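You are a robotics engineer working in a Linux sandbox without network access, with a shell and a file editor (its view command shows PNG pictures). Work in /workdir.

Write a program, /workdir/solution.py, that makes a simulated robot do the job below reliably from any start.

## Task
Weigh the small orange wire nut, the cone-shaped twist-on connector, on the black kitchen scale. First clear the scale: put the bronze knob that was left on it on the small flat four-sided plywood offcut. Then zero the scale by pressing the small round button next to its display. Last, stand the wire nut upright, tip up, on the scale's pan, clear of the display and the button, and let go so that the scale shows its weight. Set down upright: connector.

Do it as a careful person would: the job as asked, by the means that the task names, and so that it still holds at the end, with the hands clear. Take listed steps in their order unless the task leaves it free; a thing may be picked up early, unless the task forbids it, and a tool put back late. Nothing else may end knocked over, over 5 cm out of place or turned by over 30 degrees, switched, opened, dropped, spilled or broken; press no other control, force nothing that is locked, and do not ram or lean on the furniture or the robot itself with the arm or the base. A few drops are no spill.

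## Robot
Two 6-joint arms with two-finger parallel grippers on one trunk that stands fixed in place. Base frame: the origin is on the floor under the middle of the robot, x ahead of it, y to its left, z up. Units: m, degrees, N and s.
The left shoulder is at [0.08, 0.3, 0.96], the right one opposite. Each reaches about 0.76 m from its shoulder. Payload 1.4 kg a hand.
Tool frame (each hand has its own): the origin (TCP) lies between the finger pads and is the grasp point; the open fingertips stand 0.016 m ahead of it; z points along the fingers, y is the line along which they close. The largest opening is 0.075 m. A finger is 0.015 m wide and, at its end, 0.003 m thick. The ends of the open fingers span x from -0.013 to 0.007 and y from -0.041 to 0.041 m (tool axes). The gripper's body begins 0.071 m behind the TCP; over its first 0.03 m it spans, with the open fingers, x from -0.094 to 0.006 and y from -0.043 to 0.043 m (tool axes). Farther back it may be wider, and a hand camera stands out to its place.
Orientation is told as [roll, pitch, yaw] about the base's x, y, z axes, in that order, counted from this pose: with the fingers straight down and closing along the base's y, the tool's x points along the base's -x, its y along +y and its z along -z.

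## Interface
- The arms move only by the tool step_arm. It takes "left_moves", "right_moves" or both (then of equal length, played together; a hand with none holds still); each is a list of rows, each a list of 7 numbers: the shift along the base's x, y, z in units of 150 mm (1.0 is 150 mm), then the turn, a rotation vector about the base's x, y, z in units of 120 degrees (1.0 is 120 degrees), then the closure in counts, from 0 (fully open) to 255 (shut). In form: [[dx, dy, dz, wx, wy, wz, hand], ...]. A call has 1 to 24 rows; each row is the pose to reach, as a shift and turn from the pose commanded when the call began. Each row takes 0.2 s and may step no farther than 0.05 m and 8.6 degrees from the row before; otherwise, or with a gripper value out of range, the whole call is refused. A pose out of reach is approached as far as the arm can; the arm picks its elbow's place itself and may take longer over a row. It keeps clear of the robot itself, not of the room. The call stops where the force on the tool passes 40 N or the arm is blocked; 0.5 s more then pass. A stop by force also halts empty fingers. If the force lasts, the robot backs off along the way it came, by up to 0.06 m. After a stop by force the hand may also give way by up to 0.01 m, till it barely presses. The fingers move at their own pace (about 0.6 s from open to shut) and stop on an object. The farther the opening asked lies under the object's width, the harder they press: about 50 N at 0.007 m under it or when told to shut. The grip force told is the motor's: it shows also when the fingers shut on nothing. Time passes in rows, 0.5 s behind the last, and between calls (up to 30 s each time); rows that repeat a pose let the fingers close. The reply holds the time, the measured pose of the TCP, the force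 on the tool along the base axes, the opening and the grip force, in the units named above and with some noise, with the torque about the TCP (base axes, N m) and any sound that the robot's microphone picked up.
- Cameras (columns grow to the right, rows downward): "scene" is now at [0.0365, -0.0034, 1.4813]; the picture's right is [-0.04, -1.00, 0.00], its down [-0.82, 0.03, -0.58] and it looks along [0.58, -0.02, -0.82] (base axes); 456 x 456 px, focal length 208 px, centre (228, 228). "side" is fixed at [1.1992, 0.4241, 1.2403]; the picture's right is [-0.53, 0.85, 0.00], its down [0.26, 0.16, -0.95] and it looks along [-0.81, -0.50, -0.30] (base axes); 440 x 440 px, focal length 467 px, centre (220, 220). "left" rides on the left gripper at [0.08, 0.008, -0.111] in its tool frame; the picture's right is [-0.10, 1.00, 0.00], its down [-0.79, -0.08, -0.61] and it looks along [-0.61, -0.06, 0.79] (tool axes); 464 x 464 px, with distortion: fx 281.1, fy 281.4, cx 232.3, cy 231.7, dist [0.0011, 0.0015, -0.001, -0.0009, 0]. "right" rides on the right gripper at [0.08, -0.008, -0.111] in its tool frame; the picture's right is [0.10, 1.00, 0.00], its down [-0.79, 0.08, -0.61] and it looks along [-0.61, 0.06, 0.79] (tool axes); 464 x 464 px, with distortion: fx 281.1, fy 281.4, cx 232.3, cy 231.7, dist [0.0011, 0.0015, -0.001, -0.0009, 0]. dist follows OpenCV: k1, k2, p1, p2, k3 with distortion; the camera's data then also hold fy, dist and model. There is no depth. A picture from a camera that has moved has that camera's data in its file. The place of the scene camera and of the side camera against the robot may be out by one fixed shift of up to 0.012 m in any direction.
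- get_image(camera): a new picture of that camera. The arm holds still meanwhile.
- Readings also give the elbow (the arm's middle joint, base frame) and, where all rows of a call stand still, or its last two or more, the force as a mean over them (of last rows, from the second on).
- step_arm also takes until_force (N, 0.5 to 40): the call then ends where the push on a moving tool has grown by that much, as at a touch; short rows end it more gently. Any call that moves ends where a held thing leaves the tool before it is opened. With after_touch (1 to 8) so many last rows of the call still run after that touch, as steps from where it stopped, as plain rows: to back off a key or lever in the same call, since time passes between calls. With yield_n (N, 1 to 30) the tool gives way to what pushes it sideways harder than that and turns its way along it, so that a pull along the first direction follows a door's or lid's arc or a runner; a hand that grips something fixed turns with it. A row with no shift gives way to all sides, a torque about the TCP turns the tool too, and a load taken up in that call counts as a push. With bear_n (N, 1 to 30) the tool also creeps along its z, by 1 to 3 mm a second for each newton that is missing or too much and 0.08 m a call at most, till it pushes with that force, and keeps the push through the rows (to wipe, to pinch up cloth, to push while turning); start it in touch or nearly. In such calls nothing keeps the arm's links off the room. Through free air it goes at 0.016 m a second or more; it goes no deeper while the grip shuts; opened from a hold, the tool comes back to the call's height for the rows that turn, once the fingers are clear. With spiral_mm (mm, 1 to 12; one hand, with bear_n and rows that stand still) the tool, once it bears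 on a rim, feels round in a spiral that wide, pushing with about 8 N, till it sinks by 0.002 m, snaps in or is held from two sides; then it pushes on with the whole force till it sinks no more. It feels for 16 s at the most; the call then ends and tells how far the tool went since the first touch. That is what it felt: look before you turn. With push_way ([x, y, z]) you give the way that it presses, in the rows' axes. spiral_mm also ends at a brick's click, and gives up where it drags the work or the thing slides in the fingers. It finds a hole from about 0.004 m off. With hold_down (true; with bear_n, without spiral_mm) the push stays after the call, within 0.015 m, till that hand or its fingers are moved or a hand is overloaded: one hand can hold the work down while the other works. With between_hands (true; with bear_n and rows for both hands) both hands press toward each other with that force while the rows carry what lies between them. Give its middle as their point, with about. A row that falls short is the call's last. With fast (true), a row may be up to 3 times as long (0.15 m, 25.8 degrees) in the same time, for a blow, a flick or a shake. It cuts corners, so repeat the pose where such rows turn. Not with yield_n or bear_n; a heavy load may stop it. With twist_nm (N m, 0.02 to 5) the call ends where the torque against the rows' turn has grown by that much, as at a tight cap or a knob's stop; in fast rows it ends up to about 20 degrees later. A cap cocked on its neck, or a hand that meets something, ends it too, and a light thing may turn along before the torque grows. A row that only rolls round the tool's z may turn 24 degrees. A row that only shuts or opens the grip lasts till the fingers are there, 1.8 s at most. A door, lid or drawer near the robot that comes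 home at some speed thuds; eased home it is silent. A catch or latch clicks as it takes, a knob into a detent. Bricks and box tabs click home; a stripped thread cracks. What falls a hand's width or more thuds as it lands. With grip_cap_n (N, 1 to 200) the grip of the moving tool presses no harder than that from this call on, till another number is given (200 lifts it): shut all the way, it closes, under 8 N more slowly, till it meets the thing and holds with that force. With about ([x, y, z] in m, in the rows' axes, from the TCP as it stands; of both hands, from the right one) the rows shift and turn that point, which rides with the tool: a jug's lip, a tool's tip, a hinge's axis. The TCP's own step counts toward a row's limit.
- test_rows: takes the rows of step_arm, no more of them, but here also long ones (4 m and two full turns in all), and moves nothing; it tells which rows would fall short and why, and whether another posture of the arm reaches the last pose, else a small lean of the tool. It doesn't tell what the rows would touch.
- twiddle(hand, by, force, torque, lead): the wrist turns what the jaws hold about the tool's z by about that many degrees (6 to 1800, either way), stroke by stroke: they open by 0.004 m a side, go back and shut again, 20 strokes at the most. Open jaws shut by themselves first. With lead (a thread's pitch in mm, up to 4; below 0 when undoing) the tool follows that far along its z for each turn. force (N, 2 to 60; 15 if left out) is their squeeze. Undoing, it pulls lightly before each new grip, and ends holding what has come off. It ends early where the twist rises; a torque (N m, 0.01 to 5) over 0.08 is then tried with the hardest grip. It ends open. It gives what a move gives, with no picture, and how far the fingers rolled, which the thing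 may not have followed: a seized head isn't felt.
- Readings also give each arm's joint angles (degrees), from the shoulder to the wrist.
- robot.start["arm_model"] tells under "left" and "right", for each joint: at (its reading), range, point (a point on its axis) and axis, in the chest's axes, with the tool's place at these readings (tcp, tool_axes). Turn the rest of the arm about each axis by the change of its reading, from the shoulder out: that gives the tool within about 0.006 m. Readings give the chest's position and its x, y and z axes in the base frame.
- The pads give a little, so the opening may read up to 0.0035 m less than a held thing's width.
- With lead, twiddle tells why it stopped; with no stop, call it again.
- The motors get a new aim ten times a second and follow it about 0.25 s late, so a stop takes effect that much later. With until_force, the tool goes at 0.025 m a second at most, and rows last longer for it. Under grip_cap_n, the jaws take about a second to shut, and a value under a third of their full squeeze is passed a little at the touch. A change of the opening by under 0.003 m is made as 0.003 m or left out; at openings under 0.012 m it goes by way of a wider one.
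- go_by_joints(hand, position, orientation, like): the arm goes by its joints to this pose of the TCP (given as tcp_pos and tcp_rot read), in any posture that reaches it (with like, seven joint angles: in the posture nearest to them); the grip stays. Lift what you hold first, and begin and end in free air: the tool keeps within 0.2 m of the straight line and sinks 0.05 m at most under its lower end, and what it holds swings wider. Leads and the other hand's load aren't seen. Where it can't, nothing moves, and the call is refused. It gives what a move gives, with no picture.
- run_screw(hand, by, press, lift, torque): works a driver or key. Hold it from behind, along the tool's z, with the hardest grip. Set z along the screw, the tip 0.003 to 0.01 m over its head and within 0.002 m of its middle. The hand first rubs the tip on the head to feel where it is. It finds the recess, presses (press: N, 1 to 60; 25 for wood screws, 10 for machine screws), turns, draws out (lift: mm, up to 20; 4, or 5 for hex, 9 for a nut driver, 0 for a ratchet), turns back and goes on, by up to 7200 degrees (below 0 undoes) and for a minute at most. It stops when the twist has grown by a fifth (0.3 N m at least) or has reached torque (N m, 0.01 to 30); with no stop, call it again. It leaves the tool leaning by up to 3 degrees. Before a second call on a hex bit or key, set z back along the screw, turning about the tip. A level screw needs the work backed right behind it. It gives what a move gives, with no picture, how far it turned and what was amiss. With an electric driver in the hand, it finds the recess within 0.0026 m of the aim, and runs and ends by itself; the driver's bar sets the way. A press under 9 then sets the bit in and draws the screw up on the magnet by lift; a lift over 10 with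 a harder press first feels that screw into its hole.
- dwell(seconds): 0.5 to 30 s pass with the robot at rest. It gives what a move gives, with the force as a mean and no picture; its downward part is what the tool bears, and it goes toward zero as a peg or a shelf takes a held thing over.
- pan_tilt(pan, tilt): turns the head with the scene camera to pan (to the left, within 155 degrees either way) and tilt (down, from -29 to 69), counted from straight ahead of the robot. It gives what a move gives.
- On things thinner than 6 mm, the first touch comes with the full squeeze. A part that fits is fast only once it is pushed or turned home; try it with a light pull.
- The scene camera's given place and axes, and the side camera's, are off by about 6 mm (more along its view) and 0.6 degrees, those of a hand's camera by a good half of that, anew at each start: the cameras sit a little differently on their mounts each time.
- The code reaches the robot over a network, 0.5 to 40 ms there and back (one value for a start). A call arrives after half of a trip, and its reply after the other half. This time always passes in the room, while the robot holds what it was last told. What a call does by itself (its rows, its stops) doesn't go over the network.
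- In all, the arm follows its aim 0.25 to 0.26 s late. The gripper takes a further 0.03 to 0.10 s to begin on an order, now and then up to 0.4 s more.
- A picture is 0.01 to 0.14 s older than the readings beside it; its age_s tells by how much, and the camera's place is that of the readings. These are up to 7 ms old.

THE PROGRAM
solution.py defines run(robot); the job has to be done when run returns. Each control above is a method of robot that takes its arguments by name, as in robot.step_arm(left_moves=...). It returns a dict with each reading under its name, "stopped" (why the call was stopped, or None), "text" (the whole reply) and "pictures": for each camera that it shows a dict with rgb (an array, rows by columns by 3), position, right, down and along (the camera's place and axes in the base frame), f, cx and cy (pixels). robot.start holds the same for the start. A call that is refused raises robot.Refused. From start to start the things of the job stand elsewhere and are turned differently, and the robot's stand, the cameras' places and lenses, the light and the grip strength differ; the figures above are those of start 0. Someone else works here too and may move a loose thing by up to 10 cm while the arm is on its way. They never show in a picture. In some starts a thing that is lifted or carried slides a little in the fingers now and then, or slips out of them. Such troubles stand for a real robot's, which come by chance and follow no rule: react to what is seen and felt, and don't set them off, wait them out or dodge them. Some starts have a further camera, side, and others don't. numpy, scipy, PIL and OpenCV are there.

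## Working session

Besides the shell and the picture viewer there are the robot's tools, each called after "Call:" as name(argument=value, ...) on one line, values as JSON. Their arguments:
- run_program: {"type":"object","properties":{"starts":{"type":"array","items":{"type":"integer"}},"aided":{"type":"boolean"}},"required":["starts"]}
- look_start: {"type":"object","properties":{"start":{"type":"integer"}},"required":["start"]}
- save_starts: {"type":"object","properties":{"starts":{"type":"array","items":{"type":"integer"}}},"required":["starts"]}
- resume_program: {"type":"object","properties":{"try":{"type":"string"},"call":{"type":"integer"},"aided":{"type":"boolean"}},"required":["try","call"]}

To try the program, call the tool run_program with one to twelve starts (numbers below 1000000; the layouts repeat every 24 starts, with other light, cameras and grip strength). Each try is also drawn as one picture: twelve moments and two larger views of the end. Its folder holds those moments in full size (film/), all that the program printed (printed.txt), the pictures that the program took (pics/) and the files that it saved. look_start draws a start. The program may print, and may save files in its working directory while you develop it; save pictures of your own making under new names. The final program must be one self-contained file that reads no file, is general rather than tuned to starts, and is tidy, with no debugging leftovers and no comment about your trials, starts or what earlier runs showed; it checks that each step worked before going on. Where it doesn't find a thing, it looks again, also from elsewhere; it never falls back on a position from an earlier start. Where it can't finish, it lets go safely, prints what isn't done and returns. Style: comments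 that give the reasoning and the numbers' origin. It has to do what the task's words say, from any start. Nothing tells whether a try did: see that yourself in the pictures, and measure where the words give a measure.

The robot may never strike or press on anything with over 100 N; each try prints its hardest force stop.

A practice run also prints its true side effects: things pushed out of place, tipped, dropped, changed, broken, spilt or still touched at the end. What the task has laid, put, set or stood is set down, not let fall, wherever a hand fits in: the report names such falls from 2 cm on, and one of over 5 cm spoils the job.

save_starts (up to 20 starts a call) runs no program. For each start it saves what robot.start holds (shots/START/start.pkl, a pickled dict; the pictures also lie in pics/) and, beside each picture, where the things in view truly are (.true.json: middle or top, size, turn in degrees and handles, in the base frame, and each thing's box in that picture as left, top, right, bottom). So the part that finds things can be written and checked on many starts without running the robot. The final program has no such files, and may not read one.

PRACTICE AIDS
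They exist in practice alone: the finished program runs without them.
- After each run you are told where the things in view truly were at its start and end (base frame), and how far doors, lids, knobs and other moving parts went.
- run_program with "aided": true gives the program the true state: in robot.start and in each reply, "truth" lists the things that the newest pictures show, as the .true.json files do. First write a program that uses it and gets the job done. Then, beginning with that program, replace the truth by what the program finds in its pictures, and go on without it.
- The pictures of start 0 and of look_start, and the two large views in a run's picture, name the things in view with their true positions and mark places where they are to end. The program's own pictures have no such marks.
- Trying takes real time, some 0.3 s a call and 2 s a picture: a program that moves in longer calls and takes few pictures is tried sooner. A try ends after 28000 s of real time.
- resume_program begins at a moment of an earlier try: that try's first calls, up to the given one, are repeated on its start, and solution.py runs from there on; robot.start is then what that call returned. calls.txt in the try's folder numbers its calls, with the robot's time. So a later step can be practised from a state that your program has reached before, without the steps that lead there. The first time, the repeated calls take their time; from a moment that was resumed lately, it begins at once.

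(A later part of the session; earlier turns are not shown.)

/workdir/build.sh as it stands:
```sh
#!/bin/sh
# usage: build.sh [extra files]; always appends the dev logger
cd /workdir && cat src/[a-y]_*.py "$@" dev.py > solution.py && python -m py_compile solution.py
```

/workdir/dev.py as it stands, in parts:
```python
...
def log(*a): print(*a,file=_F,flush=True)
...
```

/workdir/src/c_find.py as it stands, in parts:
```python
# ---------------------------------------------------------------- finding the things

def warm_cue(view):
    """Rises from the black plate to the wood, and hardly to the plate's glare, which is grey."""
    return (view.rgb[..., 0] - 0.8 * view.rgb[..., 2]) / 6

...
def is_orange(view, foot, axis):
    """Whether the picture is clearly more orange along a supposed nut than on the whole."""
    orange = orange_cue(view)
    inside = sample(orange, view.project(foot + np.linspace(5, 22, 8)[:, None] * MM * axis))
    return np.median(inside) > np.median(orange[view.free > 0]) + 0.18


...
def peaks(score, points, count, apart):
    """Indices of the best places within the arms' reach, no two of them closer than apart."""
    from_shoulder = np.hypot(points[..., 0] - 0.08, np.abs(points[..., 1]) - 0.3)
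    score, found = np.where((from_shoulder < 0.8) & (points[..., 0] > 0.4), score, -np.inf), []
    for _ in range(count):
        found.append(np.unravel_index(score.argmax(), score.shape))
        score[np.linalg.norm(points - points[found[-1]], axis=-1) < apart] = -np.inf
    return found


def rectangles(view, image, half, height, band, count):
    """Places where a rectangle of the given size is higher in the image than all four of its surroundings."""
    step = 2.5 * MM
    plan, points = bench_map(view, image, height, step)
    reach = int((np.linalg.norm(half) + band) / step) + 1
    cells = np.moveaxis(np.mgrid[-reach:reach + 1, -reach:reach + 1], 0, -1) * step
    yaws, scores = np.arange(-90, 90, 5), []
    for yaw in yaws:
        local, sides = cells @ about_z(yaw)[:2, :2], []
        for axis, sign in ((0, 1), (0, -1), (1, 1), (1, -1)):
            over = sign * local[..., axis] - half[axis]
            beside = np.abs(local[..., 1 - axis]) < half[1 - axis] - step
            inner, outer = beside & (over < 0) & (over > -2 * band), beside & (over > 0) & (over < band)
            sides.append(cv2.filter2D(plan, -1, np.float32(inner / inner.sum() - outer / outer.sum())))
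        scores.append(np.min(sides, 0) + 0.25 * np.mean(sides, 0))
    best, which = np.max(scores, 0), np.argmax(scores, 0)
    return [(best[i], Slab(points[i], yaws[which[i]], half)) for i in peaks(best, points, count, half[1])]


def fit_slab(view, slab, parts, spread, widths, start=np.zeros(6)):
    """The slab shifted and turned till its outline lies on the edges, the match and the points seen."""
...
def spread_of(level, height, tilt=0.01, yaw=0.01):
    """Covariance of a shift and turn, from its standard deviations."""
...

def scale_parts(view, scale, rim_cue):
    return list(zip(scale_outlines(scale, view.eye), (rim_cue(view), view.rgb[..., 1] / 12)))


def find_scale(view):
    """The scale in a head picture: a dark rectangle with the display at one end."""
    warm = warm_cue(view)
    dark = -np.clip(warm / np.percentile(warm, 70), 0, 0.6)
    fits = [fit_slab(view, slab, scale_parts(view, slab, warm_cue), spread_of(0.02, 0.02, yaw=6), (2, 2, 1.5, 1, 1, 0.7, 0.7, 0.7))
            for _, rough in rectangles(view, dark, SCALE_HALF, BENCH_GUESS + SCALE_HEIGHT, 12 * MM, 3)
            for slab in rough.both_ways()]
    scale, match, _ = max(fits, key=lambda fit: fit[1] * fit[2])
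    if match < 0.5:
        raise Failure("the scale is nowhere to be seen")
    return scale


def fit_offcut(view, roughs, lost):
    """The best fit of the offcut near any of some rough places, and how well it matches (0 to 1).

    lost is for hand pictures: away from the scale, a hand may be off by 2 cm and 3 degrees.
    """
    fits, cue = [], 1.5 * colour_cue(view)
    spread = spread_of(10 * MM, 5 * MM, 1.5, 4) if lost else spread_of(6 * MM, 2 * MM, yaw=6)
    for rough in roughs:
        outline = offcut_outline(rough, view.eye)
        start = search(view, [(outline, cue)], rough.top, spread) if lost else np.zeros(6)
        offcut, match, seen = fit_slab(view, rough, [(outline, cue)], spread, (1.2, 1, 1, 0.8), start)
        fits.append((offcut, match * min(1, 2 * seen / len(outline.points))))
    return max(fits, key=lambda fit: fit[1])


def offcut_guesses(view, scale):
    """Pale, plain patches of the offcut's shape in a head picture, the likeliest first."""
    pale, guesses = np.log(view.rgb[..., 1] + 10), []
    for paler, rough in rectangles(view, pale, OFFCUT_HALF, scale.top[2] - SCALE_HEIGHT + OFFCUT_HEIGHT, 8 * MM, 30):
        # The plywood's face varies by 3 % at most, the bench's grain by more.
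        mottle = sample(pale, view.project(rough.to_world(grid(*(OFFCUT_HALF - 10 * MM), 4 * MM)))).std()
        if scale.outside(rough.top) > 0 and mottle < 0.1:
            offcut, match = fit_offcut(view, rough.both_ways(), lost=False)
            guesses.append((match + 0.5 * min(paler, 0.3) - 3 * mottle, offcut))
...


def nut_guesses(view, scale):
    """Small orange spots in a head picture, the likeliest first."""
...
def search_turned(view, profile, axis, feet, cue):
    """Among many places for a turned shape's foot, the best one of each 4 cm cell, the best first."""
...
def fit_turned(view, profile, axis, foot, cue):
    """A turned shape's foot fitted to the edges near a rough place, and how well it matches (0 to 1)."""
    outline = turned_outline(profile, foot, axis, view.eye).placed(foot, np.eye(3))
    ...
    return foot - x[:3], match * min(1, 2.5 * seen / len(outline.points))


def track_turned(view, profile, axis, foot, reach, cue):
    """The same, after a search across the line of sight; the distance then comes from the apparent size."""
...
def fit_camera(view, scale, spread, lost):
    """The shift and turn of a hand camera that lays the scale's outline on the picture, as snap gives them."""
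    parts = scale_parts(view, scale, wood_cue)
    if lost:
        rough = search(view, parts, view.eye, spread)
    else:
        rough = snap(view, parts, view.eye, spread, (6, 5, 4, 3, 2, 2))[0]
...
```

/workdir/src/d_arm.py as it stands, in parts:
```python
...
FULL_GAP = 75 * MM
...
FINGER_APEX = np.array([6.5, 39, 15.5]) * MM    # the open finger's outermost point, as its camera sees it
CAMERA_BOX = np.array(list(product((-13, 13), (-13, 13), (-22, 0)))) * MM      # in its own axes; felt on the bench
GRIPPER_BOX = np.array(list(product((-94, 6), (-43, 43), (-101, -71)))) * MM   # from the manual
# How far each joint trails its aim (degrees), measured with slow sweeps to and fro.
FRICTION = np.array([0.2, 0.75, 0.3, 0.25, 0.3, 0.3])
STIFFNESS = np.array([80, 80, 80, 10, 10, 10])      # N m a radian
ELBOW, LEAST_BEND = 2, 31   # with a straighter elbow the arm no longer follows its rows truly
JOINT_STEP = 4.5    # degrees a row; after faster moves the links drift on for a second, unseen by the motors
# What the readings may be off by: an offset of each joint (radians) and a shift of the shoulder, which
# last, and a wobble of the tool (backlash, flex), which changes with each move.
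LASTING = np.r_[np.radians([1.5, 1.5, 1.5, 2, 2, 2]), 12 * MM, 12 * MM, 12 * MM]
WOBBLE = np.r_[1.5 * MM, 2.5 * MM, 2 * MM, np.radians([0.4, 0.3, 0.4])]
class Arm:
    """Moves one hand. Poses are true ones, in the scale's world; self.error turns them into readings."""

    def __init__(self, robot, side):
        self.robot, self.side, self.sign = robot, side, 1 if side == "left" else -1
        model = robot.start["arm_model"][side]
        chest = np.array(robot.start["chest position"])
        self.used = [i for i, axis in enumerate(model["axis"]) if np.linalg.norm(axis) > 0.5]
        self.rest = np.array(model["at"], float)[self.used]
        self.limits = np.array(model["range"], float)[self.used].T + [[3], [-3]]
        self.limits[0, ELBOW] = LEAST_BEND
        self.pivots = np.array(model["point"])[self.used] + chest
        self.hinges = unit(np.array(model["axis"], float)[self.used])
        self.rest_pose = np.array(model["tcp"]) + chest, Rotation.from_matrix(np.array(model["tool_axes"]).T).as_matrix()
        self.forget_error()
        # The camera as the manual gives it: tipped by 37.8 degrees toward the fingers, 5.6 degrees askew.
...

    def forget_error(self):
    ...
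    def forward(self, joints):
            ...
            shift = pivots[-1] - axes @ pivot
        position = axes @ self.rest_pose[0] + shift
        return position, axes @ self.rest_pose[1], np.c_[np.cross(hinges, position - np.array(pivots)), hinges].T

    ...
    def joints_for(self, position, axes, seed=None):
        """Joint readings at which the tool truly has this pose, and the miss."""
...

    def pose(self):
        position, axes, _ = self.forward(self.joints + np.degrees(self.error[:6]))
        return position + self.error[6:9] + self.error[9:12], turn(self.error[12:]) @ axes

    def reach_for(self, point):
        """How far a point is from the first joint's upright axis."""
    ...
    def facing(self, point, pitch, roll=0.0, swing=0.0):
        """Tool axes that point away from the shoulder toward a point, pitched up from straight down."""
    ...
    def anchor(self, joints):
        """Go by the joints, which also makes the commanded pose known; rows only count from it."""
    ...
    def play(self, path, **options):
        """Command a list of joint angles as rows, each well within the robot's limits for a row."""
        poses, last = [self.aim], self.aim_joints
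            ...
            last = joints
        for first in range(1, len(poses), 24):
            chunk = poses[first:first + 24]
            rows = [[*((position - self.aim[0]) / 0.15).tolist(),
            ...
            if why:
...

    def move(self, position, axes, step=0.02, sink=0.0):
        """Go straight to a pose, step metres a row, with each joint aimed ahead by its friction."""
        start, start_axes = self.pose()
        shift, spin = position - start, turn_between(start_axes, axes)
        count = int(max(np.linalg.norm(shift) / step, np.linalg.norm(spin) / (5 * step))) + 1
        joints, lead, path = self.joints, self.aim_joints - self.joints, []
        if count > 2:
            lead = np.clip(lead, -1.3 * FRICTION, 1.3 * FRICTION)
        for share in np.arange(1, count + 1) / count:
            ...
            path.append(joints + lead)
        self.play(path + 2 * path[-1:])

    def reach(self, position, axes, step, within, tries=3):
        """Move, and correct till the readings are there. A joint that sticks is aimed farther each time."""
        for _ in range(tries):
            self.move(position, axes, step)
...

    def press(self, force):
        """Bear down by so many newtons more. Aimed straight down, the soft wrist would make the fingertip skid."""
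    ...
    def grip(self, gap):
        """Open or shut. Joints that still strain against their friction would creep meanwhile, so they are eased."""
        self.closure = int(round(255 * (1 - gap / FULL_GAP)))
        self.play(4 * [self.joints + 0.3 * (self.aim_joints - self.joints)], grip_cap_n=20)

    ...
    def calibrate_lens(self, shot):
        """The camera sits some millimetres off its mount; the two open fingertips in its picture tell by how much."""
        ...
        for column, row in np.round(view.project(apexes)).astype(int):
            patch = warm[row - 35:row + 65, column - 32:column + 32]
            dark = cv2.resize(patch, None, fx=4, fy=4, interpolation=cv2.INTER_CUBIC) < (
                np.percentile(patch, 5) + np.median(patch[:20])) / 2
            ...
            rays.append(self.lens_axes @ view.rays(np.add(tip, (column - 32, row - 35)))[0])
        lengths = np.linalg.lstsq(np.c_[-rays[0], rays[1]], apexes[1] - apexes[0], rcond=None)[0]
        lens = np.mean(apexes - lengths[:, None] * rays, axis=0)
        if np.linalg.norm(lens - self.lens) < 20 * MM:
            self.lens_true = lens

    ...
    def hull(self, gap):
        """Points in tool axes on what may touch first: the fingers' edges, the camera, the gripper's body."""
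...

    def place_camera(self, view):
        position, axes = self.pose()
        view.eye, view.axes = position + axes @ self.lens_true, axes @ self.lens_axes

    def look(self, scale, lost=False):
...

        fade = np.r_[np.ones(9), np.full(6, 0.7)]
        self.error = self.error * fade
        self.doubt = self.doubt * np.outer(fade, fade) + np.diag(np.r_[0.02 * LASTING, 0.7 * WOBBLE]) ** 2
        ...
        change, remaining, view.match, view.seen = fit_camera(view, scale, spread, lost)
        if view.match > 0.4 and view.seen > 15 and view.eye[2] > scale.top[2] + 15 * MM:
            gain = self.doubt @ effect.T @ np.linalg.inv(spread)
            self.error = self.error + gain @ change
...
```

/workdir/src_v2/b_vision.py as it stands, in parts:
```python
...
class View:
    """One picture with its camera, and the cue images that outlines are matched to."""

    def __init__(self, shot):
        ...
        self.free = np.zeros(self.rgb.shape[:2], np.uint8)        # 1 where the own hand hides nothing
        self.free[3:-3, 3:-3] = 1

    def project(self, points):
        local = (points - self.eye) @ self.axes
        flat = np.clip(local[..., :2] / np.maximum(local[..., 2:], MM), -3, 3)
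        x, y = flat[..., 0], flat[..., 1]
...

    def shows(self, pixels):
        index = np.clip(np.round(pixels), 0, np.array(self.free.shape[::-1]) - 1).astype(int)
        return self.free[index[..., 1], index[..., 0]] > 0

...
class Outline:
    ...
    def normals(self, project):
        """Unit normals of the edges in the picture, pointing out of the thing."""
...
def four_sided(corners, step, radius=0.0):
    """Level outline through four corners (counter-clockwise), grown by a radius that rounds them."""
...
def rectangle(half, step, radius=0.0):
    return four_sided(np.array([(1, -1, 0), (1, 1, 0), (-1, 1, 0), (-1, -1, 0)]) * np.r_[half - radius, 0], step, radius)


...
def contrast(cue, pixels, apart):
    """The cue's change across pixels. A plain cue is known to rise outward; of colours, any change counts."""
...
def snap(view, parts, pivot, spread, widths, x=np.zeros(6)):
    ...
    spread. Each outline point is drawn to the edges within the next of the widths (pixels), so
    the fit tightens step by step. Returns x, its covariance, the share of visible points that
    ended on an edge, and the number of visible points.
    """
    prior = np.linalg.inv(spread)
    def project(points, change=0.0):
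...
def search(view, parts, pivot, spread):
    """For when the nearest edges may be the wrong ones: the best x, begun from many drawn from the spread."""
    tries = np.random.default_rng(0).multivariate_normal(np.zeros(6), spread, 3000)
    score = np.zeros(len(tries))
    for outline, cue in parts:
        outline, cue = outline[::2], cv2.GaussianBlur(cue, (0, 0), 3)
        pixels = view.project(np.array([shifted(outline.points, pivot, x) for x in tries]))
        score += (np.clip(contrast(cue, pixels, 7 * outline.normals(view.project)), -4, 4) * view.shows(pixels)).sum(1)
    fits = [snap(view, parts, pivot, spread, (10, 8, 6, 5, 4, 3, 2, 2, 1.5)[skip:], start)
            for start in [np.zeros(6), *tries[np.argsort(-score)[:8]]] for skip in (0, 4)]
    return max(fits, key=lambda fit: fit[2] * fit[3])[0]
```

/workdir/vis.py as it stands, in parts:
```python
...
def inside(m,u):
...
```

```bash
cd /workdir && cp -r src src_v3 && cat > src/a_base.py <<'E'
"""Weigh the wire nut: knob from the scale onto the offcut, zero the scale, nut upright onto the pan.

The arms' readings are off by up to 6 degrees and 25 mm, far too much for a nut that is 16 mm wide, so
the scale serves as the landmark. The head camera gives the rough layout. Each hand picture is then
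matched to the scale's outline, which tells where that hand truly is, and to the outline of the thing
to be handled. One hand works at a time: the one on the side of the scale where the work lies.

Each step ends with a check. After any trouble the hands back off, and the step begins again with new
pictures. Lengths are in metres and angles in degrees, unless a name or comment says otherwise.
"""
from itertools import cycle, product

import cv2
import numpy as np
from scipy import ndimage
from scipy.spatial.transform import Rotation

MM = 0.001
UP = np.array([0.0, 0.0, 1.0])

# Sizes of the things, as measured in close pictures. Places on the scale count from the middle of its
# top, with x running from the display to the far end.
SCALE_HALF, SCALE_HEIGHT = np.array([110, 85]) * MM, 18 * MM
SCALE_CORNER, SCALE_PLATE = 18 * MM, 5.5 * MM       # the top plate's corner radius and thickness
DISPLAY_AT, DISPLAY_HALF = np.array([-86.5, -0.5, 0]) * MM, np.array([12.3, 31]) * MM
BUTTON_AT = np.array([-86, -55, 3]) * MM
PAN_AT, PAN_HALF = np.array([18, 0, 0]) * MM, np.array([70, 70]) * MM
OFFCUT_CORNERS = np.array([(50, -35, 0), (46, 25, 0), (-50, 39, 0), (-50, -30, 0)]) * MM    # from its pencil cross
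OFFCUT_HALF, OFFCUT_HEIGHT = np.array([49, 32.5]) * MM, 18 * MM     # the rectangle that comes nearest
# Knob and nut are turned shapes: (height, radius) from the foot upward.
KNOB = np.array([(2, 16), (8, 15.2), (13, 5.8), (23, 5), (27, 8.8)]) * MM   # a chamfer hides its lowest 2 mm
NUT = np.array([(0, 8), (25, 4)]) * MM
# Only a first guess at a workbench's height; the scale's size in the picture settles it.
BENCH_GUESS = 0.88


class Failure(Exception):
    """A step that could not be done."""


def unit(v):
    return v / (np.linalg.norm(v, axis=-1, keepdims=True) + 1e-12)


def turn(vector):
    """Matrix of a rotation vector given in radians."""
    return cv2.Rodrigues(np.asarray(vector, float))[0]


def turn_between(a, b):
    """Rotation vector (radians, base axes) that takes the axes a to the axes b."""
    return Rotation.from_matrix(b @ a.T).as_rotvec()


def about_z(degrees):
    return turn(np.radians(degrees) * UP)


def grid(half_x, half_y, step):
    """Level points that fill a rectangle around the origin."""
    xs, ys = (np.linspace(-h, h, 2 * int(h / step) + 1) for h in (half_x, half_y))
    return np.array([(x, y, 0.0) for x in xs for y in ys])


class Slab:
    """A flat box on the bench, known by the middle of its top face, its yaw and its half sides."""

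    def __init__(self, top, yaw, half):
        self.top, self.yaw, self.half = np.array(top, float), float(yaw), half
        self.axes = about_z(yaw)

    def both_ways(self):
        """A bare rectangle doesn't tell which end is which."""
        return self, Slab(self.top, self.yaw + 180, self.half)

    def to_world(self, points):
        return self.top + points @ self.axes.T

    def to_local(self, points):
        return (points - self.top) @ self.axes

    def outside(self, points):
        """How far points lie outside the edge, seen from above; negative inside."""
        over = np.abs(self.to_local(points)[..., :2]) - self.half
        return np.linalg.norm(np.maximum(over, 0), axis=-1) + np.minimum(over.max(-1), 0)

    def hides(self, points, eye):
        """Which points lie behind the slab's top face, seen from the eye."""
        share = (self.top[2] - points[:, 2:]) / (eye[2] - points[:, 2:])
        return (share[:, 0] > 0.01) & (self.outside(points + share * (eye - points)) < 0)

    def distance(self, points):
        """How far points lie from the slab itself; negative inside."""
        beside, above = self.outside(points), points[..., 2] - self.top[2]
        return np.hypot(np.maximum(beside, 0), np.maximum(above, 0)) + np.minimum(np.maximum(beside, above), 0)


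E
python - <<'E'
import re
def sub(path, pairs):
    s=open(path).read()
    for a,b in pairs:
        assert s.count(a)==1,(path,a,s.count(a))
        s=s.replace(a,b)
    open(path,'w').write(s)

sub('/workdir/src/b_vision.py',[
('''"""One picture with its camera, and the cue images that outlines are matched to."""''','''"""One picture, lightly smoothed against the grain, with its camera."""'''),
('''    def project(self, points):
        local =''','''    def project(self, points):
        """The pixels at which points show, with OpenCV's model of the lens."""
        local ='''),
('''    def shows(self, pixels):
''','''    def shows(self, pixels):
        """Which pixels lie in the picture and aren't covered by the hand."""
'''),
('''    return four_sided(np.array([(1, -1, 0), (1, 1, 0), (-1, 1, 0), (-1, -1, 0)]) * np.r_[half - radius, 0], step, radius)
''','''    corners = np.array([(1, -1, 0), (1, 1, 0), (-1, 1, 0), (-1, -1, 0)]) * np.r_[half - radius, 0]
    return four_sided(corners, step, radius)
'''),
('''    """For when the nearest edges may be the wrong ones: the best x, begun from many drawn from the spread."""
    tries = np.random.default_rng(0).multivariate_normal(np.zeros(6), spread, 3000)
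    score = np.zeros(len(tries))
''','''    """The x for when the nearest edges may be the wrong ones.

    Many are drawn from the spread and rated on a blurred picture. The best eight are snapped, both from
    afar and from near by, and the one that leaves the most points on edges wins.
    """
    draws = np.random.default_rng(0).multivariate_normal(np.zeros(6), spread, 3000)
    score = np.zeros(len(draws))
'''),
('''for x in tries]))
        score += (np.clip(contrast(cue, pixels, 7 * outline.normals(view.project)), -4, 4) * view.shows(pixels)).sum(1)
''','''for x in draws]))
        rise = contrast(cue, pixels, 7 * outline.normals(view.project))
        score += (np.clip(rise, -4, 4) * view.shows(pixels)).sum(1)     # clipped, so that no single edge decides
'''),
('''*tries[np.argsort''','''*draws[np.argsort'''),
('''    the fit tightens step by step. Returns x, its covariance, the share of visible points that
    ended on an edge, and the number of visible points.
''','''    the fit tightens step by step. Returns x, its covariance, the match, and the number of visible
    points. The match is the share of them that ended on an edge: 0.5 to 0.9 for an outline in its
    right place, and mostly under 0.3 on wood grain or clutter.
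'''),
])

sub('/workdir/src/c_find.py',[
('''# ---------------------------------------------------------------- finding the things

''','''# ---------------------------------------------------------------- finding the things
# Light and colour cast vary, so things are known by their outlines. Colour only serves as a cue that
# brings out the right edges; each cue's divisor is about the size of the cameras' grain in it.

'''),
('''    """Whether the picture is clearly more orange along a supposed nut than on the whole."""''',
 '''    """Whether a supposed nut is more orange than the bench, by about half the step from wood to nut."""'''),
('''    """Indices of the best places within the arms' reach, no two of them closer than apart."""
''','''    """Indices of the best places within the arms' reach, no two of them closer than apart."""
    # The manual puts the shoulders at x = 0.08, y = +-0.3, with a reach of 0.76 m.
'''),
('''    """Places where a rectangle of the given size is higher in the image than all four of its surroundings."""
''','''    """Slabs of the given size that are higher in the image than the band along each side, with their scores.

    The weakest side counts most, so that a long edge or a corner of something else doesn't score.
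    """
'''),
('''def scale_parts(view, scale, rim_cue):
''','''def scale_parts(view, scale, rim_cue):
    """The scale's outlines with their cues. The display is grey-green on black, so plain green shows it."""
'''),
('''    dark = -np.clip(warm / np.percentile(warm, 70), 0, 0.6)
    fits = [fit_slab(view, slab, scale_parts(view, slab, warm_cue), spread_of(0.02, 0.02, yaw=6), (2, 2, 1.5, 1, 1, 0.7, 0.7, 0.7))
''','''    dark = -np.clip(warm / np.percentile(warm, 70), 0, 0.6)     # clipped, so that all wood counts alike
    spread, widths = spread_of(0.02, 0.02, yaw=6), (2, 2, 1.5, 1, 1, 0.7, 0.7, 0.7)
    fits = [fit_slab(view, slab, scale_parts(view, slab, warm_cue), spread, widths)
'''),
('''    """The best fit of the offcut near any of some rough places, and how well it matches (0 to 1).

    lost is for hand pictures: away from the scale, a hand may be off by 2 cm and 3 degrees.
''','''    """The best fit of the offcut near any of some rough places, and its match, less if under half of it shows.

    lost is for hand pictures: away from the scale, a hand may be off by 2 cm and 3 degrees.
'''),
('''    pale, guesses = np.log(view.rgb[..., 1] + 10), []
    for paler, rough in rectangles(view, pale, OFFCUT_HALF, scale.top[2] - SCALE_HEIGHT + OFFCUT_HEIGHT, 8 * MM, 30):
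''','''    pale, guesses = np.log(view.rgb[..., 1] + 10), []
    height = scale.top[2] - SCALE_HEIGHT + OFFCUT_HEIGHT
    for paler, rough in rectangles(view, pale, OFFCUT_HALF, height, 8 * MM, 30):
'''),
('''    """A turned shape's foot fitted to the edges near a rough place, and how well it matches (0 to 1)."""''',
 '''    """A turned shape's foot fitted to the edges near a rough place, and its match; fingers may hide 60 % of it."""'''),
('''    """The shift and turn of a hand camera that lays the scale's outline on the picture, as snap gives them."""
''','''    """The shift and turn of a hand camera that lays the scale's outline on the picture, as snap gives them.

    lost is for after a long move, when the outline may be many pixels off.
    """
'''),
])

sub('/workdir/src/d_arm.py',[
('''CAMERA_BOX = np.array(list(product((-13, 13), (-13, 13), (-22, 0)))) * MM      # in its own axes; felt on the bench
''','''CAMERA_BOX = np.array(list(product((-13, 13), (-13, 13), (-22, 0)))) * MM      # its housing, measured from the lens
'''),
('''# How far each joint trails its aim (degrees), measured with slow sweeps to and fro.
FRICTION = np.array([0.2, 0.75, 0.3, 0.25, 0.3, 0.3])
STIFFNESS = np.array([80, 80, 80, 10, 10, 10])      # N m a radian
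ELBOW, LEAST_BEND = 2, 31   # with a straighter elbow the arm no longer follows its rows truly
JOINT_STEP = 4.5    # degrees a row; after faster moves the links drift on for a second, unseen by the motors
# What the readings may be off by: an offset of each joint (radians) and a shift of the shoulder, which
# last, and a wobble of the tool (backlash, flex), which changes with each move.
''','''# Measured for each joint: how far it trails its aim in a slow sweep, and its torque for that lag.
FRICTION = np.array([0.2, 0.75, 0.3, 0.25, 0.3, 0.3])   # degrees
STIFFNESS = np.array([80, 80, 80, 10, 10, 10])          # N m a radian
ELBOW, LEAST_BEND = 2, 31   # with a straighter elbow the arm no longer follows its rows truly
JOINT_STEP = 4.5    # degrees a row; after faster moves the links drift on for a second, unseen by the motors
GRIP_FORCE = 20     # newtons: ample for things of a few grams, and too little to dent the nut's plastic
# What the readings may be off by, sized to add up to the manual's 2 to 6 degrees: an offset of each
# joint (radians) and a shift of the shoulder, which last, and a wobble of the tool (backlash, flex),
# which changes with each move.
'''),
('''    """Moves one hand. Poses are true ones, in the scale's world; self.error turns them into readings."""
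''','''    """Moves one hand. Poses are true ones, in the scale's world; self.error turns them into readings.

    The error is laid out as LASTING and WOBBLE are, and self.doubt is its covariance.
    """
'''),
('''        self.used = [i for i, axis in enumerate(model["axis"]) if np.linalg.norm(axis) > 0.5]
''','''        # The model lists seven joints; the one that this arm lacks has no axis.
        self.used = [i for i, axis in enumerate(model["axis"]) if np.linalg.norm(axis) > 0.5]
'''),
('''        self.limits = np.array(model["range"], float)[self.used].T + [[3], [-3]]
''','''        self.limits = np.array(model["range"], float)[self.used].T + [[3], [-3]]    # kept off the end stops
'''),
('''        self.rest_pose = np.array(model["tcp"]) + chest, Rotation.from_matrix(np.array(model["tool_axes"]).T).as_matrix()
''','''        self.rest_position = np.array(model["tcp"]) + chest
        self.rest_axes = Rotation.from_matrix(np.array(model["tool_axes"]).T).as_matrix()
'''),
('''        position = axes @ self.rest_pose[0] + shift
        return position, axes @ self.rest_pose[1], np.c_''','''        position = axes @ self.rest_position + shift
        return position, axes @ self.rest_axes, np.c_'''),
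('''    def pose(self):
''','''    def pose(self):
        """The tool's true position and axes, as well as they are known."""
'''),
('''        """Command a list of joint angles as rows, each well within the robot's limits for a row."""''',
 '''        """Command a list of joint angles as rows, each well within the manual's 0.05 m and 8.6 degrees."""'''),
('''        for first in range(1, len(poses), 24):
''','''        for first in range(1, len(poses), 24):      # a call takes 24 rows, in units of 0.15 m and 120 degrees
'''),
('''        """Go straight to a pose, step metres a row, with each joint aimed ahead by its friction."""
''','''        """Go straight to a pose, step metres a row, with each joint aimed ahead by its friction.

        With sink, the whole way is aimed that much lower, so that the hand bears on what is under it.
        """
'''),
('''        if count > 2:
''','''        if count > 2:       # the extra lead of a joint that had stuck would make a longer move overshoot
'''),
('''        self.play(path + 2 * path[-1:])
''','''        self.play(path + 2 * path[-1:])     # two rows more, as the arm follows 0.25 s late
'''),
('''    def reach(self, position, axes, step, within, tries=3):''','''    def reach(self, position, axes, step, within, moves=3):'''),
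('''        for _ in range(tries):''','''        for _ in range(moves):'''),
('''grip_cap_n=20)''','''grip_cap_n=GRIP_FORCE)'''),
('''            patch = warm[row - 35:row + 65, column - 32:column + 32]
''','''            # The tip is the top of the dark shape that comes in from below; 32 pixels are 16 mm there.
            patch = warm[row - 35:row + 65, column - 32:column + 32]
'''),
('''        lengths = np.linalg.lstsq(''','''        # The lens is where the two rays, laid through the fingertips, meet.
        lengths = np.linalg.lstsq('''),
('''        if np.linalg.norm(lens - self.lens) < 20 * MM:
''','''        if np.linalg.norm(lens - self.lens) < 20 * MM:      # more than any mount is off by: not a fingertip
'''),
('''        fade = np.r_[np.ones(9), np.full(6, 0.7)]
''','''        # A Kalman filter. Since the last picture, the wobble has partly changed and the rest hardly.
        fade = np.r_[np.ones(9), np.full(6, 0.7)]
'''),
('''        if view.match > 0.4 and view.seen > 15 and view.eye[2] > scale.top[2] + 15 * MM:
''','''        # A scrap of the outline, or one seen edge-on, would fit many poses.
        if view.match > 0.4 and view.seen > 15 and view.eye[2] > scale.top[2] + 15 * MM:
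'''),
('''        self.free[3:-3, 3:-3] = 1''','''''') if False else ('''    def place_camera(self, view):
''','''    def place_camera(self, view):
        """Give a hand picture its camera's true place."""
'''),
])
sub('/workdir/src/b_vision.py',[
('''        self.free[3:-3, 3:-3] = 1
''','''        self.free[3:-3, 3:-3] = 1
        self.match, self.seen = 0.0, 0                            # of the scale's outline, in a hand picture
'''),
])
E
cat > src/e_job.py <<'E'
# ---------------------------------------------------------------- the job

class Thing:
    """A loose thing and the way to handle it.

    cue brings out its edges, and least_match is what its outline must reach. hold is the height at which
    it is gripped, and openings are the gaps to come with, the roomiest first.
    """

    def __init__(self, name, profile, cue, least_match, hold, openings):
        self.name, self.profile, self.cue, self.least_match = name, profile, cue, least_match
        self.hold, self.openings = hold, openings


# Both are held near the top, which keeps the camera under the hand off the bench. The openings leave
# about 11 mm a side; the narrower one is for a nut that stands close to the scale. The nut may match
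# less well than the knob: the scale can hide its foot, and its colour is tested as well.
THE_KNOB = Thing("knob", KNOB, colour_cue, 0.4, 24 * MM, (40 * MM,))
THE_NUT = Thing("wire nut", NUT, nut_cue, 0.27, 21 * MM, (34 * MM, 25 * MM))
UPRIGHT_MATCH = 0.36    # for the nut on the open pan: seen end-on, a lying one shares a third of that outline

PAD = np.array([0, 0, 6]) * MM              # where a thing is held, in tool axes: 10 mm behind the fingertips
FINGERTIP = np.array([7, 0, 16]) * MM       # the lowest corner of the shut fingers
HOVER = 38 * MM                             # this far above a grasp, the whole hand passes over knob and nut
EASY_REACH = 0.685                          # farther off, the hand must lie so flat that its camera meets the bench
FLAT_ROLL = 74                              # the fingers' outer faces slope by 16 degrees; this roll levels one
NEAR_PAN = np.array([-35, -40, 0]) * MM     # a place at the pan's near end, which both arms reach
HEAD_POSES = (0, 45), (8, 48), (-8, 42)     # pan and tilt; each shows all of the bench that is in reach
ATTEMPTS = 7                                # at one step: at least two with each pose of the head


def lifted(position, axes, height):
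    """A hand's place raised, and drawn back a little so that the elbow needn't stretch for it."""
    return position + height * (UP - 0.4 * unit(axes[:, 2] * [1, 1, 0]))


def stands_on(slab, foot):
    """Whether a foot is well inside: 12 mm is more than the nut's radius and most of the knob's."""
    return slab.outside(foot) < -12 * MM


class Load:
    """A thing in a hand, with its foot and axis in tool axes."""

    def __init__(self, arm, thing, foot):
        self.arm, self.thing, self.taken_at = arm, thing, arm.pose()
        position, axes = self.taken_at
        # The pads bring it into the middle and square to them.
        self.foot, self.axis = (foot - position) @ axes * [1, 0, 1], unit(UP @ axes * [1, 0, 1])

    def held(self):
        """The thinnest part, the nut's tip, is 8 mm wide, and the gap reads up to 3.5 mm less."""
        return self.arm.gap > 4 * MM

    def where(self):
        position, axes = self.arm.pose()
        return position + axes @ self.foot, axes @ self.axis

    def check(self, view):
        """Notice if it has slid in the fingers, or out of them."""
        if not self.held():
            raise Failure(f"the {self.thing.name} has slipped out of the fingers")
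        (foot, axis), (position, axes) = self.where(), self.arm.pose()
        foot, match = track_turned(view, self.thing.profile, axis, foot, 12 * MM, self.thing.cue(view))
        if match > 0.35:
            self.foot = (foot - position) @ axes * [1, 0, 1]


class Job:
    """What is known of the bench, and the work on it."""

    def __init__(self, robot):
        self.robot = robot
        self.left, self.right = self.arms = Arm(robot, "left"), Arm(robot, "right")
        self.scale = self.offcut = self.head_view = self.load = None
        self.active = None      # the arm that is out over the bench and has taken its bearings
        self.head_poses, self.last_seen = cycle(HEAD_POSES), {}
        for arm in self.arms:
            arm.calibrate_lens(robot.start["pictures"][arm.side])

    # -- the room

    def park(self, arm):
        """Out of the head camera's way, and 17 cm above the bench."""
        if arm.aim is None:     # the hands begin at the bench's height, so they first go straight up
            raised = arm.pose()[0] + [-0.01, 0, 0.1]
            arm.anchor(arm.joints_for(raised, arm.facing(raised, 10))[0])
        place = np.array([0.42, 0.47 * arm.sign, BENCH_GUESS + 0.17])
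        if np.linalg.norm(arm.pose()[0] - place) > 0.06:
            arm.move(place, arm.facing(place, 25), 0.035)

    def survey(self):
        """Begin afresh from a head picture; each time round, the head takes another pose."""
        for arm in self.arms:
            self.park(arm)
            arm.forget_error()
        self.active = None
        pan, tilt = next(self.head_poses)
        self.robot.pan_tilt(pan=pan, tilt=tilt)
        self.head_view = View(self.robot.get_image(camera="scene")["pictures"]["scene"])
        self.scale = find_scale(self.head_view)

    def hand_beside(self, point):
        """The arm on the point's side of the scale: it reaches both."""
        return self.left if point[1] > self.scale.top[1] else self.right

    def slabs(self):
        return [slab for slab in (self.scale, self.offcut) if slab]

    def on_ground(self, points):
        """The points put down on what lies under them."""
        height = self.scale.top[2] - SCALE_HEIGHT
        for slab in self.slabs():
            height = np.where(slab.outside(points) < 0, slab.top[2], height)
        return points + (height - points[..., 2])[..., None] * UP

    def clearance(self, points):
        """The least distance of the points from bench, scale and offcut."""
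        bench = self.scale.top[2] - SCALE_HEIGHT
        return min(points[:, 2].min() - bench, *(slab.distance(points).min() for slab in self.slabs()))

    def cheapest(self, arm, options, limit):
        """The best of (cost, position, axes, gap, ...) without its cost, or None if none is under the limit.

        A cost of 1 is a slight drawback. Room under 7 mm adds to it, as the sticking joints land up to
        5 mm off, and so does an elbow bent less than 50 degrees, which leaves little reach for corrections.
        """
        rated, best = [], None
        for option in options:
            cost, position, axes, gap = option[:4]
            room = self.clearance(position + arm.hull(gap) @ axes.T)
            rated.append((cost + (max(0, 7 * MM - room) / (3 * MM)) ** 2, option))
        for cost, option in sorted(rated, key=lambda item: item[0]):
            if cost >= limit:
                break
            joints, miss = arm.joints_for(*option[1:3])
            cost += (max(0, 50 - joints[ELBOW]) / 14) ** 2
            if miss < 0.1 * MM and cost < limit:
                best, limit = option[1:], cost
        return best

    # -- looking

    def look(self, arm, lost=False):
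        """A hand picture. With a good view of the scale, it has to agree with the scale's known place."""
        view = arm.look(self.scale, lost)
        if view.match < 0.45 and view.seen > 90 and view.eye[2] > self.scale.top[2] + 0.05:
            self.robot.dwell(seconds=1)     # the links may not have come to rest yet
            view = arm.look(self.scale, lost=True)
            if view.match < 0.3:
                raise Failure("the scale is not where it was seen")
        return view

    def take_bearings(self, arm):
        """Park the other arm, and find this one's error from a view of the whole scale."""
        self.park(self.left if arm is self.right else self.right)
        self.active = arm
        if self.overlook(arm, self.scale.top).match < 0.5:
            raise Failure("the scale is not where it was seen")

    def overlook(self, arm, point, swing=0):
        """A hand picture from where all within 13 cm of the point shows; as steep and near as the arm can."""
        if arm is not self.active:
            self.take_bearings(arm)
        options = []
        for pitch, back in product(range(40, 62, 3), (0.125, 0.15, 0.18, 0.22)):
            axes = arm.facing(point, pitch, 0, swing)
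            position = point - back * unit(axes[:, 2] * [1, 1, 0]) + 0.125 * UP
            options.append((pitch / 10 + back * 10, position, axes, FULL_GAP))
        plan = self.cheapest(arm, options, 20)
        if not plan:
            raise Failure("the arm can't get near enough for a look")
        arm.move(*plan[:2], 0.03)
        return self.look(arm, lost=True)

    def find_offcut(self):
        """The offcut hardly stands out from the bench, so a hand camera has to confirm the head's guesses."""
        # Once seen, it is first sought there again: with the knob on it, the head camera may miss it.
        for rough in ([self.offcut] if self.offcut else []) + offcut_guesses(self.head_view, self.scale):
            view = self.overlook(self.hand_beside(rough.top), rough.top)
            offcut, match = fit_offcut(view, rough.both_ways(), lost=True)
            if match > 0.6:
                return offcut
        raise Failure("the offcut is nowhere to be seen")

    def spot(self, view, thing, around):
        """The thing's likeliest foot, and its match, within 13.5 cm of a point: that takes in the whole scale."""
        feet = around + grid(0.135, 0.135, 2 * MM)
        feet = self.on_ground(feet[np.linalg.norm(feet - around, axis=1) <= 0.135])
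        for slab in self.slabs():   # else a thing on a slab also passes for one on the bench behind it
            feet = feet[~slab.hides(feet, view.eye)]
        cue = thing.cue(view)
        rough = search_turned(view, thing.profile, UP, feet, 1.5 * cv2.GaussianBlur(cue, (0, 0), 1))
        fits = [fit_turned(view, thing.profile, UP, foot, cue) for foot in rough[:6]]
        return max(((foot, match * (thing is THE_KNOB or is_orange(view, foot, UP))) for foot, match in fits),
                   key=lambda fit: fit[1])

    def find(self, thing, places, arm=None, least_match=None):
        """The foot of the upright thing. Looks at each of the places, and if need be again from both sides."""
        for swing, place in product((0, 20, -20), places):
            foot, match = self.spot(self.overlook(arm or self.hand_beside(place), place, swing), thing, place)
            if match > (least_match or thing.least_match):
                self.last_seen[thing] = foot
                return foot
        raise Failure(f"no upright {thing.name} is to be seen")

    # -- handling

    def plan_grasp(self, arm, thing, foot):
        """The hand's offset from the foot, its axes and its opening; None if the thing had better be dragged.

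        The fingers come slanting from the shoulder's side and close level, so that the thing stays upright.
        At a pitch near 48 degrees the arm reaches far, and the camera under the hand still clears the bench.
        """
        foot, options = self.on_ground(foot), []
        for pitch, swing, higher, gap in product(range(38, 64, 2), (0, 20, -20), (0, 3, 6), thing.openings):
            axes = arm.facing(foot, pitch, 0, swing)
            cost = abs(pitch - 48) / 20 + abs(swing) / 20 + higher / 4 + (gap < thing.openings[0])
            options.append((cost, foot + (thing.hold + higher * MM) * UP - axes @ PAD, axes, gap))
        # Dragging only helps with a far thing; for a near one, a tight grasp has to do.
        plan = self.cheapest(arm, options, 4 if arm.reach_for(foot) > EASY_REACH else 15)
        return plan and (plan[0] - foot, *plan[1:])

    def close_in(self, arm, thing, foot, offset, axes, heights):
        """Come down to foot + offset by stages, with a look at the thing after each. Returns its foot.

        The last height is kept till the hand is within 3 mm, which the pads' width allows for.
        """
        for height in heights:
            step = 0.02 if height >= HOVER else 0.008
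            arm.reach(lifted(foot + offset, axes, height), axes, step, 2 * MM + height / 8)
            view = self.look(arm)
            foot, match = track_turned(view, thing.profile, UP, foot, 12 * MM, thing.cue(view))
            if match < thing.least_match - 0.05:    # a little less will do, with the fingers' shadow on it
                raise Failure(f"the {thing.name} is no longer where it was seen")
            miss = np.linalg.norm(lifted(foot + offset, axes, height) - arm.pose()[0])
            if height == heights[-1] and miss < 3 * MM:
                break
        return foot

    def withdraw(self, arm):
        """Rise by more than the height of knob or nut."""
        position, axes = arm.pose()
        arm.move(lifted(position, axes, 0.045), axes, 0.012)

    def drag(self, arm, thing, foot):
        """Pull a far thing nearer, with the flat of a finger on its top. Returns its new foot.

        Rolled on its side, the hand has its camera out of the way, so it can lie flatter and reach farther.
        Past a pitch of 70 degrees, though, its body comes close to the bench.
        """
        if arm is not self.active:
            self.take_bearings(arm)
        options = []
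        for pitch, short in product((68, 70, 74, 78), (4, 8, 12, 16)):
            axes = arm.facing(foot, pitch, FLAT_ROLL * arm.sign)
            position = foot + (thing.profile[-1, 0] + 7 * MM) * UP - short * MM * axes[:, 2]    # just clear of it
            options.append(((short - 4) / 4 + abs(pitch - 69) / 4, position, axes, 0))
        plan = self.cheapest(arm, options, 15)
        if not plan:
            raise Failure(f"the {thing.name} is out of reach")
        offset, axes = plan[0] - foot, plan[1]
        arm.grip(0)
        foot = self.close_in(arm, thing, foot, offset, axes, (HOVER, 8 * MM, 8 * MM, 8 * MM))
        if self.scale.outside(foot) < 0:
            way = (self.scale.to_world(NEAR_PAN) - foot) * [1, 1, 0]
        else:
            way = unit((arm.pivots[0] - foot) * [1, 1, 0]) * (arm.reach_for(foot) - EASY_REACH)
        way *= min(1, 0.1 / np.linalg.norm(way))    # a new look after 10 cm at the most
        # Aimed 8 mm low, the finger bears on it with some 2 N and stays on it while the joints stick and slip.
        arm.reach(foot + offset - 9 * MM * UP, axes, 0.004, 1.5 * MM, moves=2)
        arm.move(arm.pose()[0] + way, axes, 0.004, sink=8 * MM)
        self.withdraw(arm)
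        return self.find(thing, [self.on_ground(foot + way)], arm)

    def pick(self, arm, thing, foot):
        """Grip a thing. Where it stands too far off for that, the nearer arm first drags it in."""
        for _ in range(3):
            if arm is not self.active:
                foot = self.find(thing, [foot], arm)
            plan = self.plan_grasp(arm, thing, foot)
            if plan:
                break
            foot = self.drag(min(self.arms, key=lambda either: either.reach_for(foot)), thing, foot)
        else:
            raise Failure(f"the {thing.name} is out of reach")
        offset, axes, gap = plan
        arm.grip(gap)
        foot = self.close_in(arm, thing, foot, offset, axes, (HOVER, 12 * MM, 0, 0, 0, 0))
        self.load = Load(arm, thing, foot)
        arm.grip(0)
        if arm.gap < 7 * MM:    # thinner than any part of them, so at most a rim is pinched
            raise Failure(f"the fingers have got no proper hold of the {thing.name}")

    def plan_place(self, spots):
        """The best of some (cost, spot), and the hand's axes that keep the load upright there."""
        load, options = self.load, []
        for (cost, spot), pitch in product(spots, range(34, 64, 2)):
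            axes = load.arm.facing(spot, pitch)
            lean = np.degrees(np.arccos(min(1, axes[2] @ load.axis)))   # the nut topples from about 35 degrees
            options.append((cost + (lean / 5) ** 2, spot - axes @ load.foot, axes, 30 * MM, spot))
        plan = self.cheapest(load.arm, options, 40)
        if not plan:
            raise Failure(f"the place for the {load.thing.name} is out of reach")
        return plan[3], plan[1]

    def carry(self, spot, axes):
        """Lift the load 14 mm clear of scale and offcut, and bring it over a spot. Returns a picture from there."""
        load, arm, level = self.load, self.load.arm, self.scale.top[2] + 14 * MM
        for place, turned in ((load.where()[0], arm.pose()[1]), (spot, axes)):
            arm.reach(lifted(place - turned @ load.foot, turned, level - place[2]), turned, 0.012, 4 * MM)
            view = self.look(arm)
            load.check(view)
        return view

    def set_down(self, position, axes):
        """The soft arm, aimed 3 mm too low, presses with about 1 N: the load stands before it's let go."""
        arm = self.load.arm
        arm.reach(position + 4 * MM * UP, axes, 0.005, 2.5 * MM)
        arm.reach(position - 3 * MM * UP, axes, 0.003, 1.5 * MM, moves=2)
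        self.release()

    def release(self):
        """Open by no more than clears the load, as there may be little room beside it, and rise."""
        load, self.load = self.load, None
        self.last_seen[load.thing] = self.on_ground(load.where()[0])
        load.arm.grip(34 * MM)
        self.withdraw(load.arm)

    def back_off(self):
        """After a trouble: what is still in a hand goes back to where it was taken, and low hands rise."""
        if self.load and self.load.held():
            position, axes = self.load.taken_at
            height = max(0, self.load.arm.pose()[0][2] - position[2])
            self.load.arm.move(position + height * UP, axes, 0.012)
            self.set_down(position, axes)
        elif self.load:
            self.release()
        for arm in self.arms:
            for _ in range(3):
                if self.scale and arm.pose()[0][2] < self.scale.top[2] + 0.08:
                    self.withdraw(arm)

    # -- the three steps; each begins with a fresh look, so that it can be begun again

    def clear_scale(self):
        """Move the knob to the middle of the offcut, and see that it stands there."""
        self.offcut = self.find_offcut()
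        arm = self.hand_beside(self.offcut.top)
        places = [self.scale.top, self.last_seen.get(THE_KNOB, (self.scale.top + self.offcut.top) / 2)]
        foot = self.find(THE_KNOB, places, arm)
        if stands_on(self.offcut, foot):
            return
        self.pick(arm, THE_KNOB, foot)
        spot, axes = self.plan_place([(0, self.offcut.top)])
        # The offcut is loose, too, so it is found once more from right above, where the knob hides a part.
        self.offcut, match = fit_offcut(self.carry(spot, axes), [self.offcut], lost=True)
        if match < 0.45:
            raise Failure("the offcut is no longer where it was seen")
        self.set_down(self.offcut.top - axes @ self.load.foot, axes)
        view = self.overlook(arm, self.offcut.top)
        self.offcut, match = fit_offcut(view, [self.offcut], lost=True)
        foot, knob_match = self.spot(view, THE_KNOB, self.offcut.top)
        if match < 0.55 or knob_match < THE_KNOB.least_match or not stands_on(self.offcut, foot):
            raise Failure("the knob does not stand on the offcut")

    def tare(self):
        """Press the button with the shut fingers, steeply so that nothing else touches, till it clicks."""
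        button = self.scale.to_world(BUTTON_AT)
        arm = self.hand_beside(button)
        self.take_bearings(arm)
        options = []
        for pitch in range(30, 56, 2):
            axes = arm.facing(button, pitch)
            options.append((abs(pitch - 36) / 10, lifted(button - axes @ FINGERTIP, axes, 0.03), axes, 0))
        plan = self.cheapest(arm, options, 10)
        if not plan:
            raise Failure("the button is out of reach")
        axes = plan[1]
        touch = button - axes @ FINGERTIP
        arm.grip(0)
        arm.move(*plan[:2])
        for _ in range(2):
            self.look(arm)
            arm.reach(touch + 12 * MM * UP, axes, 0.006, 2.5 * MM)
        arm.move(touch - 2 * MM * UP, axes, 0.003)
        heard = arm.reply["text"]
        # The force reading is mostly friction, so the push grows by steps instead, to 12.5 N at the most.
        for _ in range(5):
            arm.press(2.5)
            heard += arm.reply["text"]
            if "click" in heard:
                self.withdraw(arm)
                return
        raise Failure("the button did not click")

    def weigh(self):
        """Stand the nut on the pan, as near its middle as the arm can hold it upright, and see that it stands."""
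        pan = Slab(self.scale.to_world(PAN_AT), self.scale.yaw, PAN_HALF)
        foot = self.find(THE_NUT, nut_guesses(self.head_view, self.scale) + [self.last_seen.get(THE_NUT, pan.top)])
        if not stands_on(pan, foot):
            self.pick(self.hand_beside(foot), THE_NUT, foot)
            # The outermost of these spots still leave 17 mm between the nut and the pan's edge.
            foot, axes = self.plan_place([((np.linalg.norm(at) / (40 * MM)) ** 2, pan.to_world(at))
                                          for at in grid(45 * MM, 45 * MM, 15 * MM)])
            self.carry(foot, axes)
            self.set_down(foot - axes @ self.load.foot, axes)
        if not stands_on(pan, self.find(THE_NUT, [foot], self.active, UPRIGHT_MATCH)):
            raise Failure("the wire nut does not stand on the pan")


def run(robot):
    job = Job(robot)
    steps = [("put the knob on the offcut", job.clear_scale), ("zero the scale", job.tare),
             ("stand the wire nut on the pan", job.weigh)]
    troubles = 0
    while steps and troubles < ATTEMPTS:
        try:
            job.back_off()
            job.survey()
            while steps:
                steps[0][1]()
                steps, troubles = steps[1:], 0
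        except (Failure, robot.Refused) as trouble:
            print(f"Trying to {steps[0][0]}: {trouble}.")
            troubles += 1
    for name, _ in steps:
        print(f"Not done: {name}.")
    try:
        job.back_off()
        for arm in job.arms:
            job.park(arm)
    except (Failure, robot.Refused) as trouble:
        print(f"Not done: take the hands away, as {trouble}.")
E
./build.sh && awk 'length>120{print FILENAME": "FNR": "length}' src/*.py; python - <<'E'
import numpy as np
print(2*int(45*0.001/(15*0.001))+1)
E
```

```text
7
```

```bash
cd /workdir && wc -l src/*.py solution.py && ./build.sh && echo built && tail -5 src/e_job.py && awk 'length>120{print FILENAME": "FNR": "length}' src/*.py; ls runs | tail -3; python - <<'E'
import ast,re,glob
s=''.join(open(f).read() for f in sorted(glob.glob('/workdir/src/[a-y]_*.py')))
t=ast.parse(s)
names=set()
for n in ast.walk(t):
    if isinstance(n,(ast.FunctionDef,ast.ClassDef)):names.add(n.name)
for n in t.body:
    if isinstance(n,ast.Assign):
        for x in ast.walk(n.targets[0]):
            if isinstance(x,ast.Name):names.add(x.id)
print('used once:',[n for n in names if len(re.findall(r'\b'+n+r'\b',s))<2])
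E
```

```text
    97 src/a_base.py
   215 src/b_vision.py
   192 src/c_find.py
   246 src/d_arm.py
   434 src/e_job.py
  1269 solution.py
  2453 total
built
        job.back_off()
        for arm in job.arms:
            job.park(arm)
    except (Failure, robot.Refused) as trouble:
        print(f"Not done: take the hands away, as {trouble}.")
020_start67
020_start68
020_start69
used once: ['run', '__add__', '__getitem__']
```

```bash
cd /workdir && sed -i 's/GRIP_FORCE = 20     # newtons: ample for things of a few grams, and too little to dent the nut.s plastic/GRIP_FORCE = 20     # newtons: ample for 10 cubic centimetres of bronze, and gentle on the nut'"'"'s plastic/' src/d_arm.py && grep -n "GRIP_FORCE =" src/d_arm.py && ./build.sh && echo ok
```

```text
15:GRIP_FORCE = 20     # newtons: ample for 10 cubic centimetres of bronze, and gentle on the nut's plastic
ok
```

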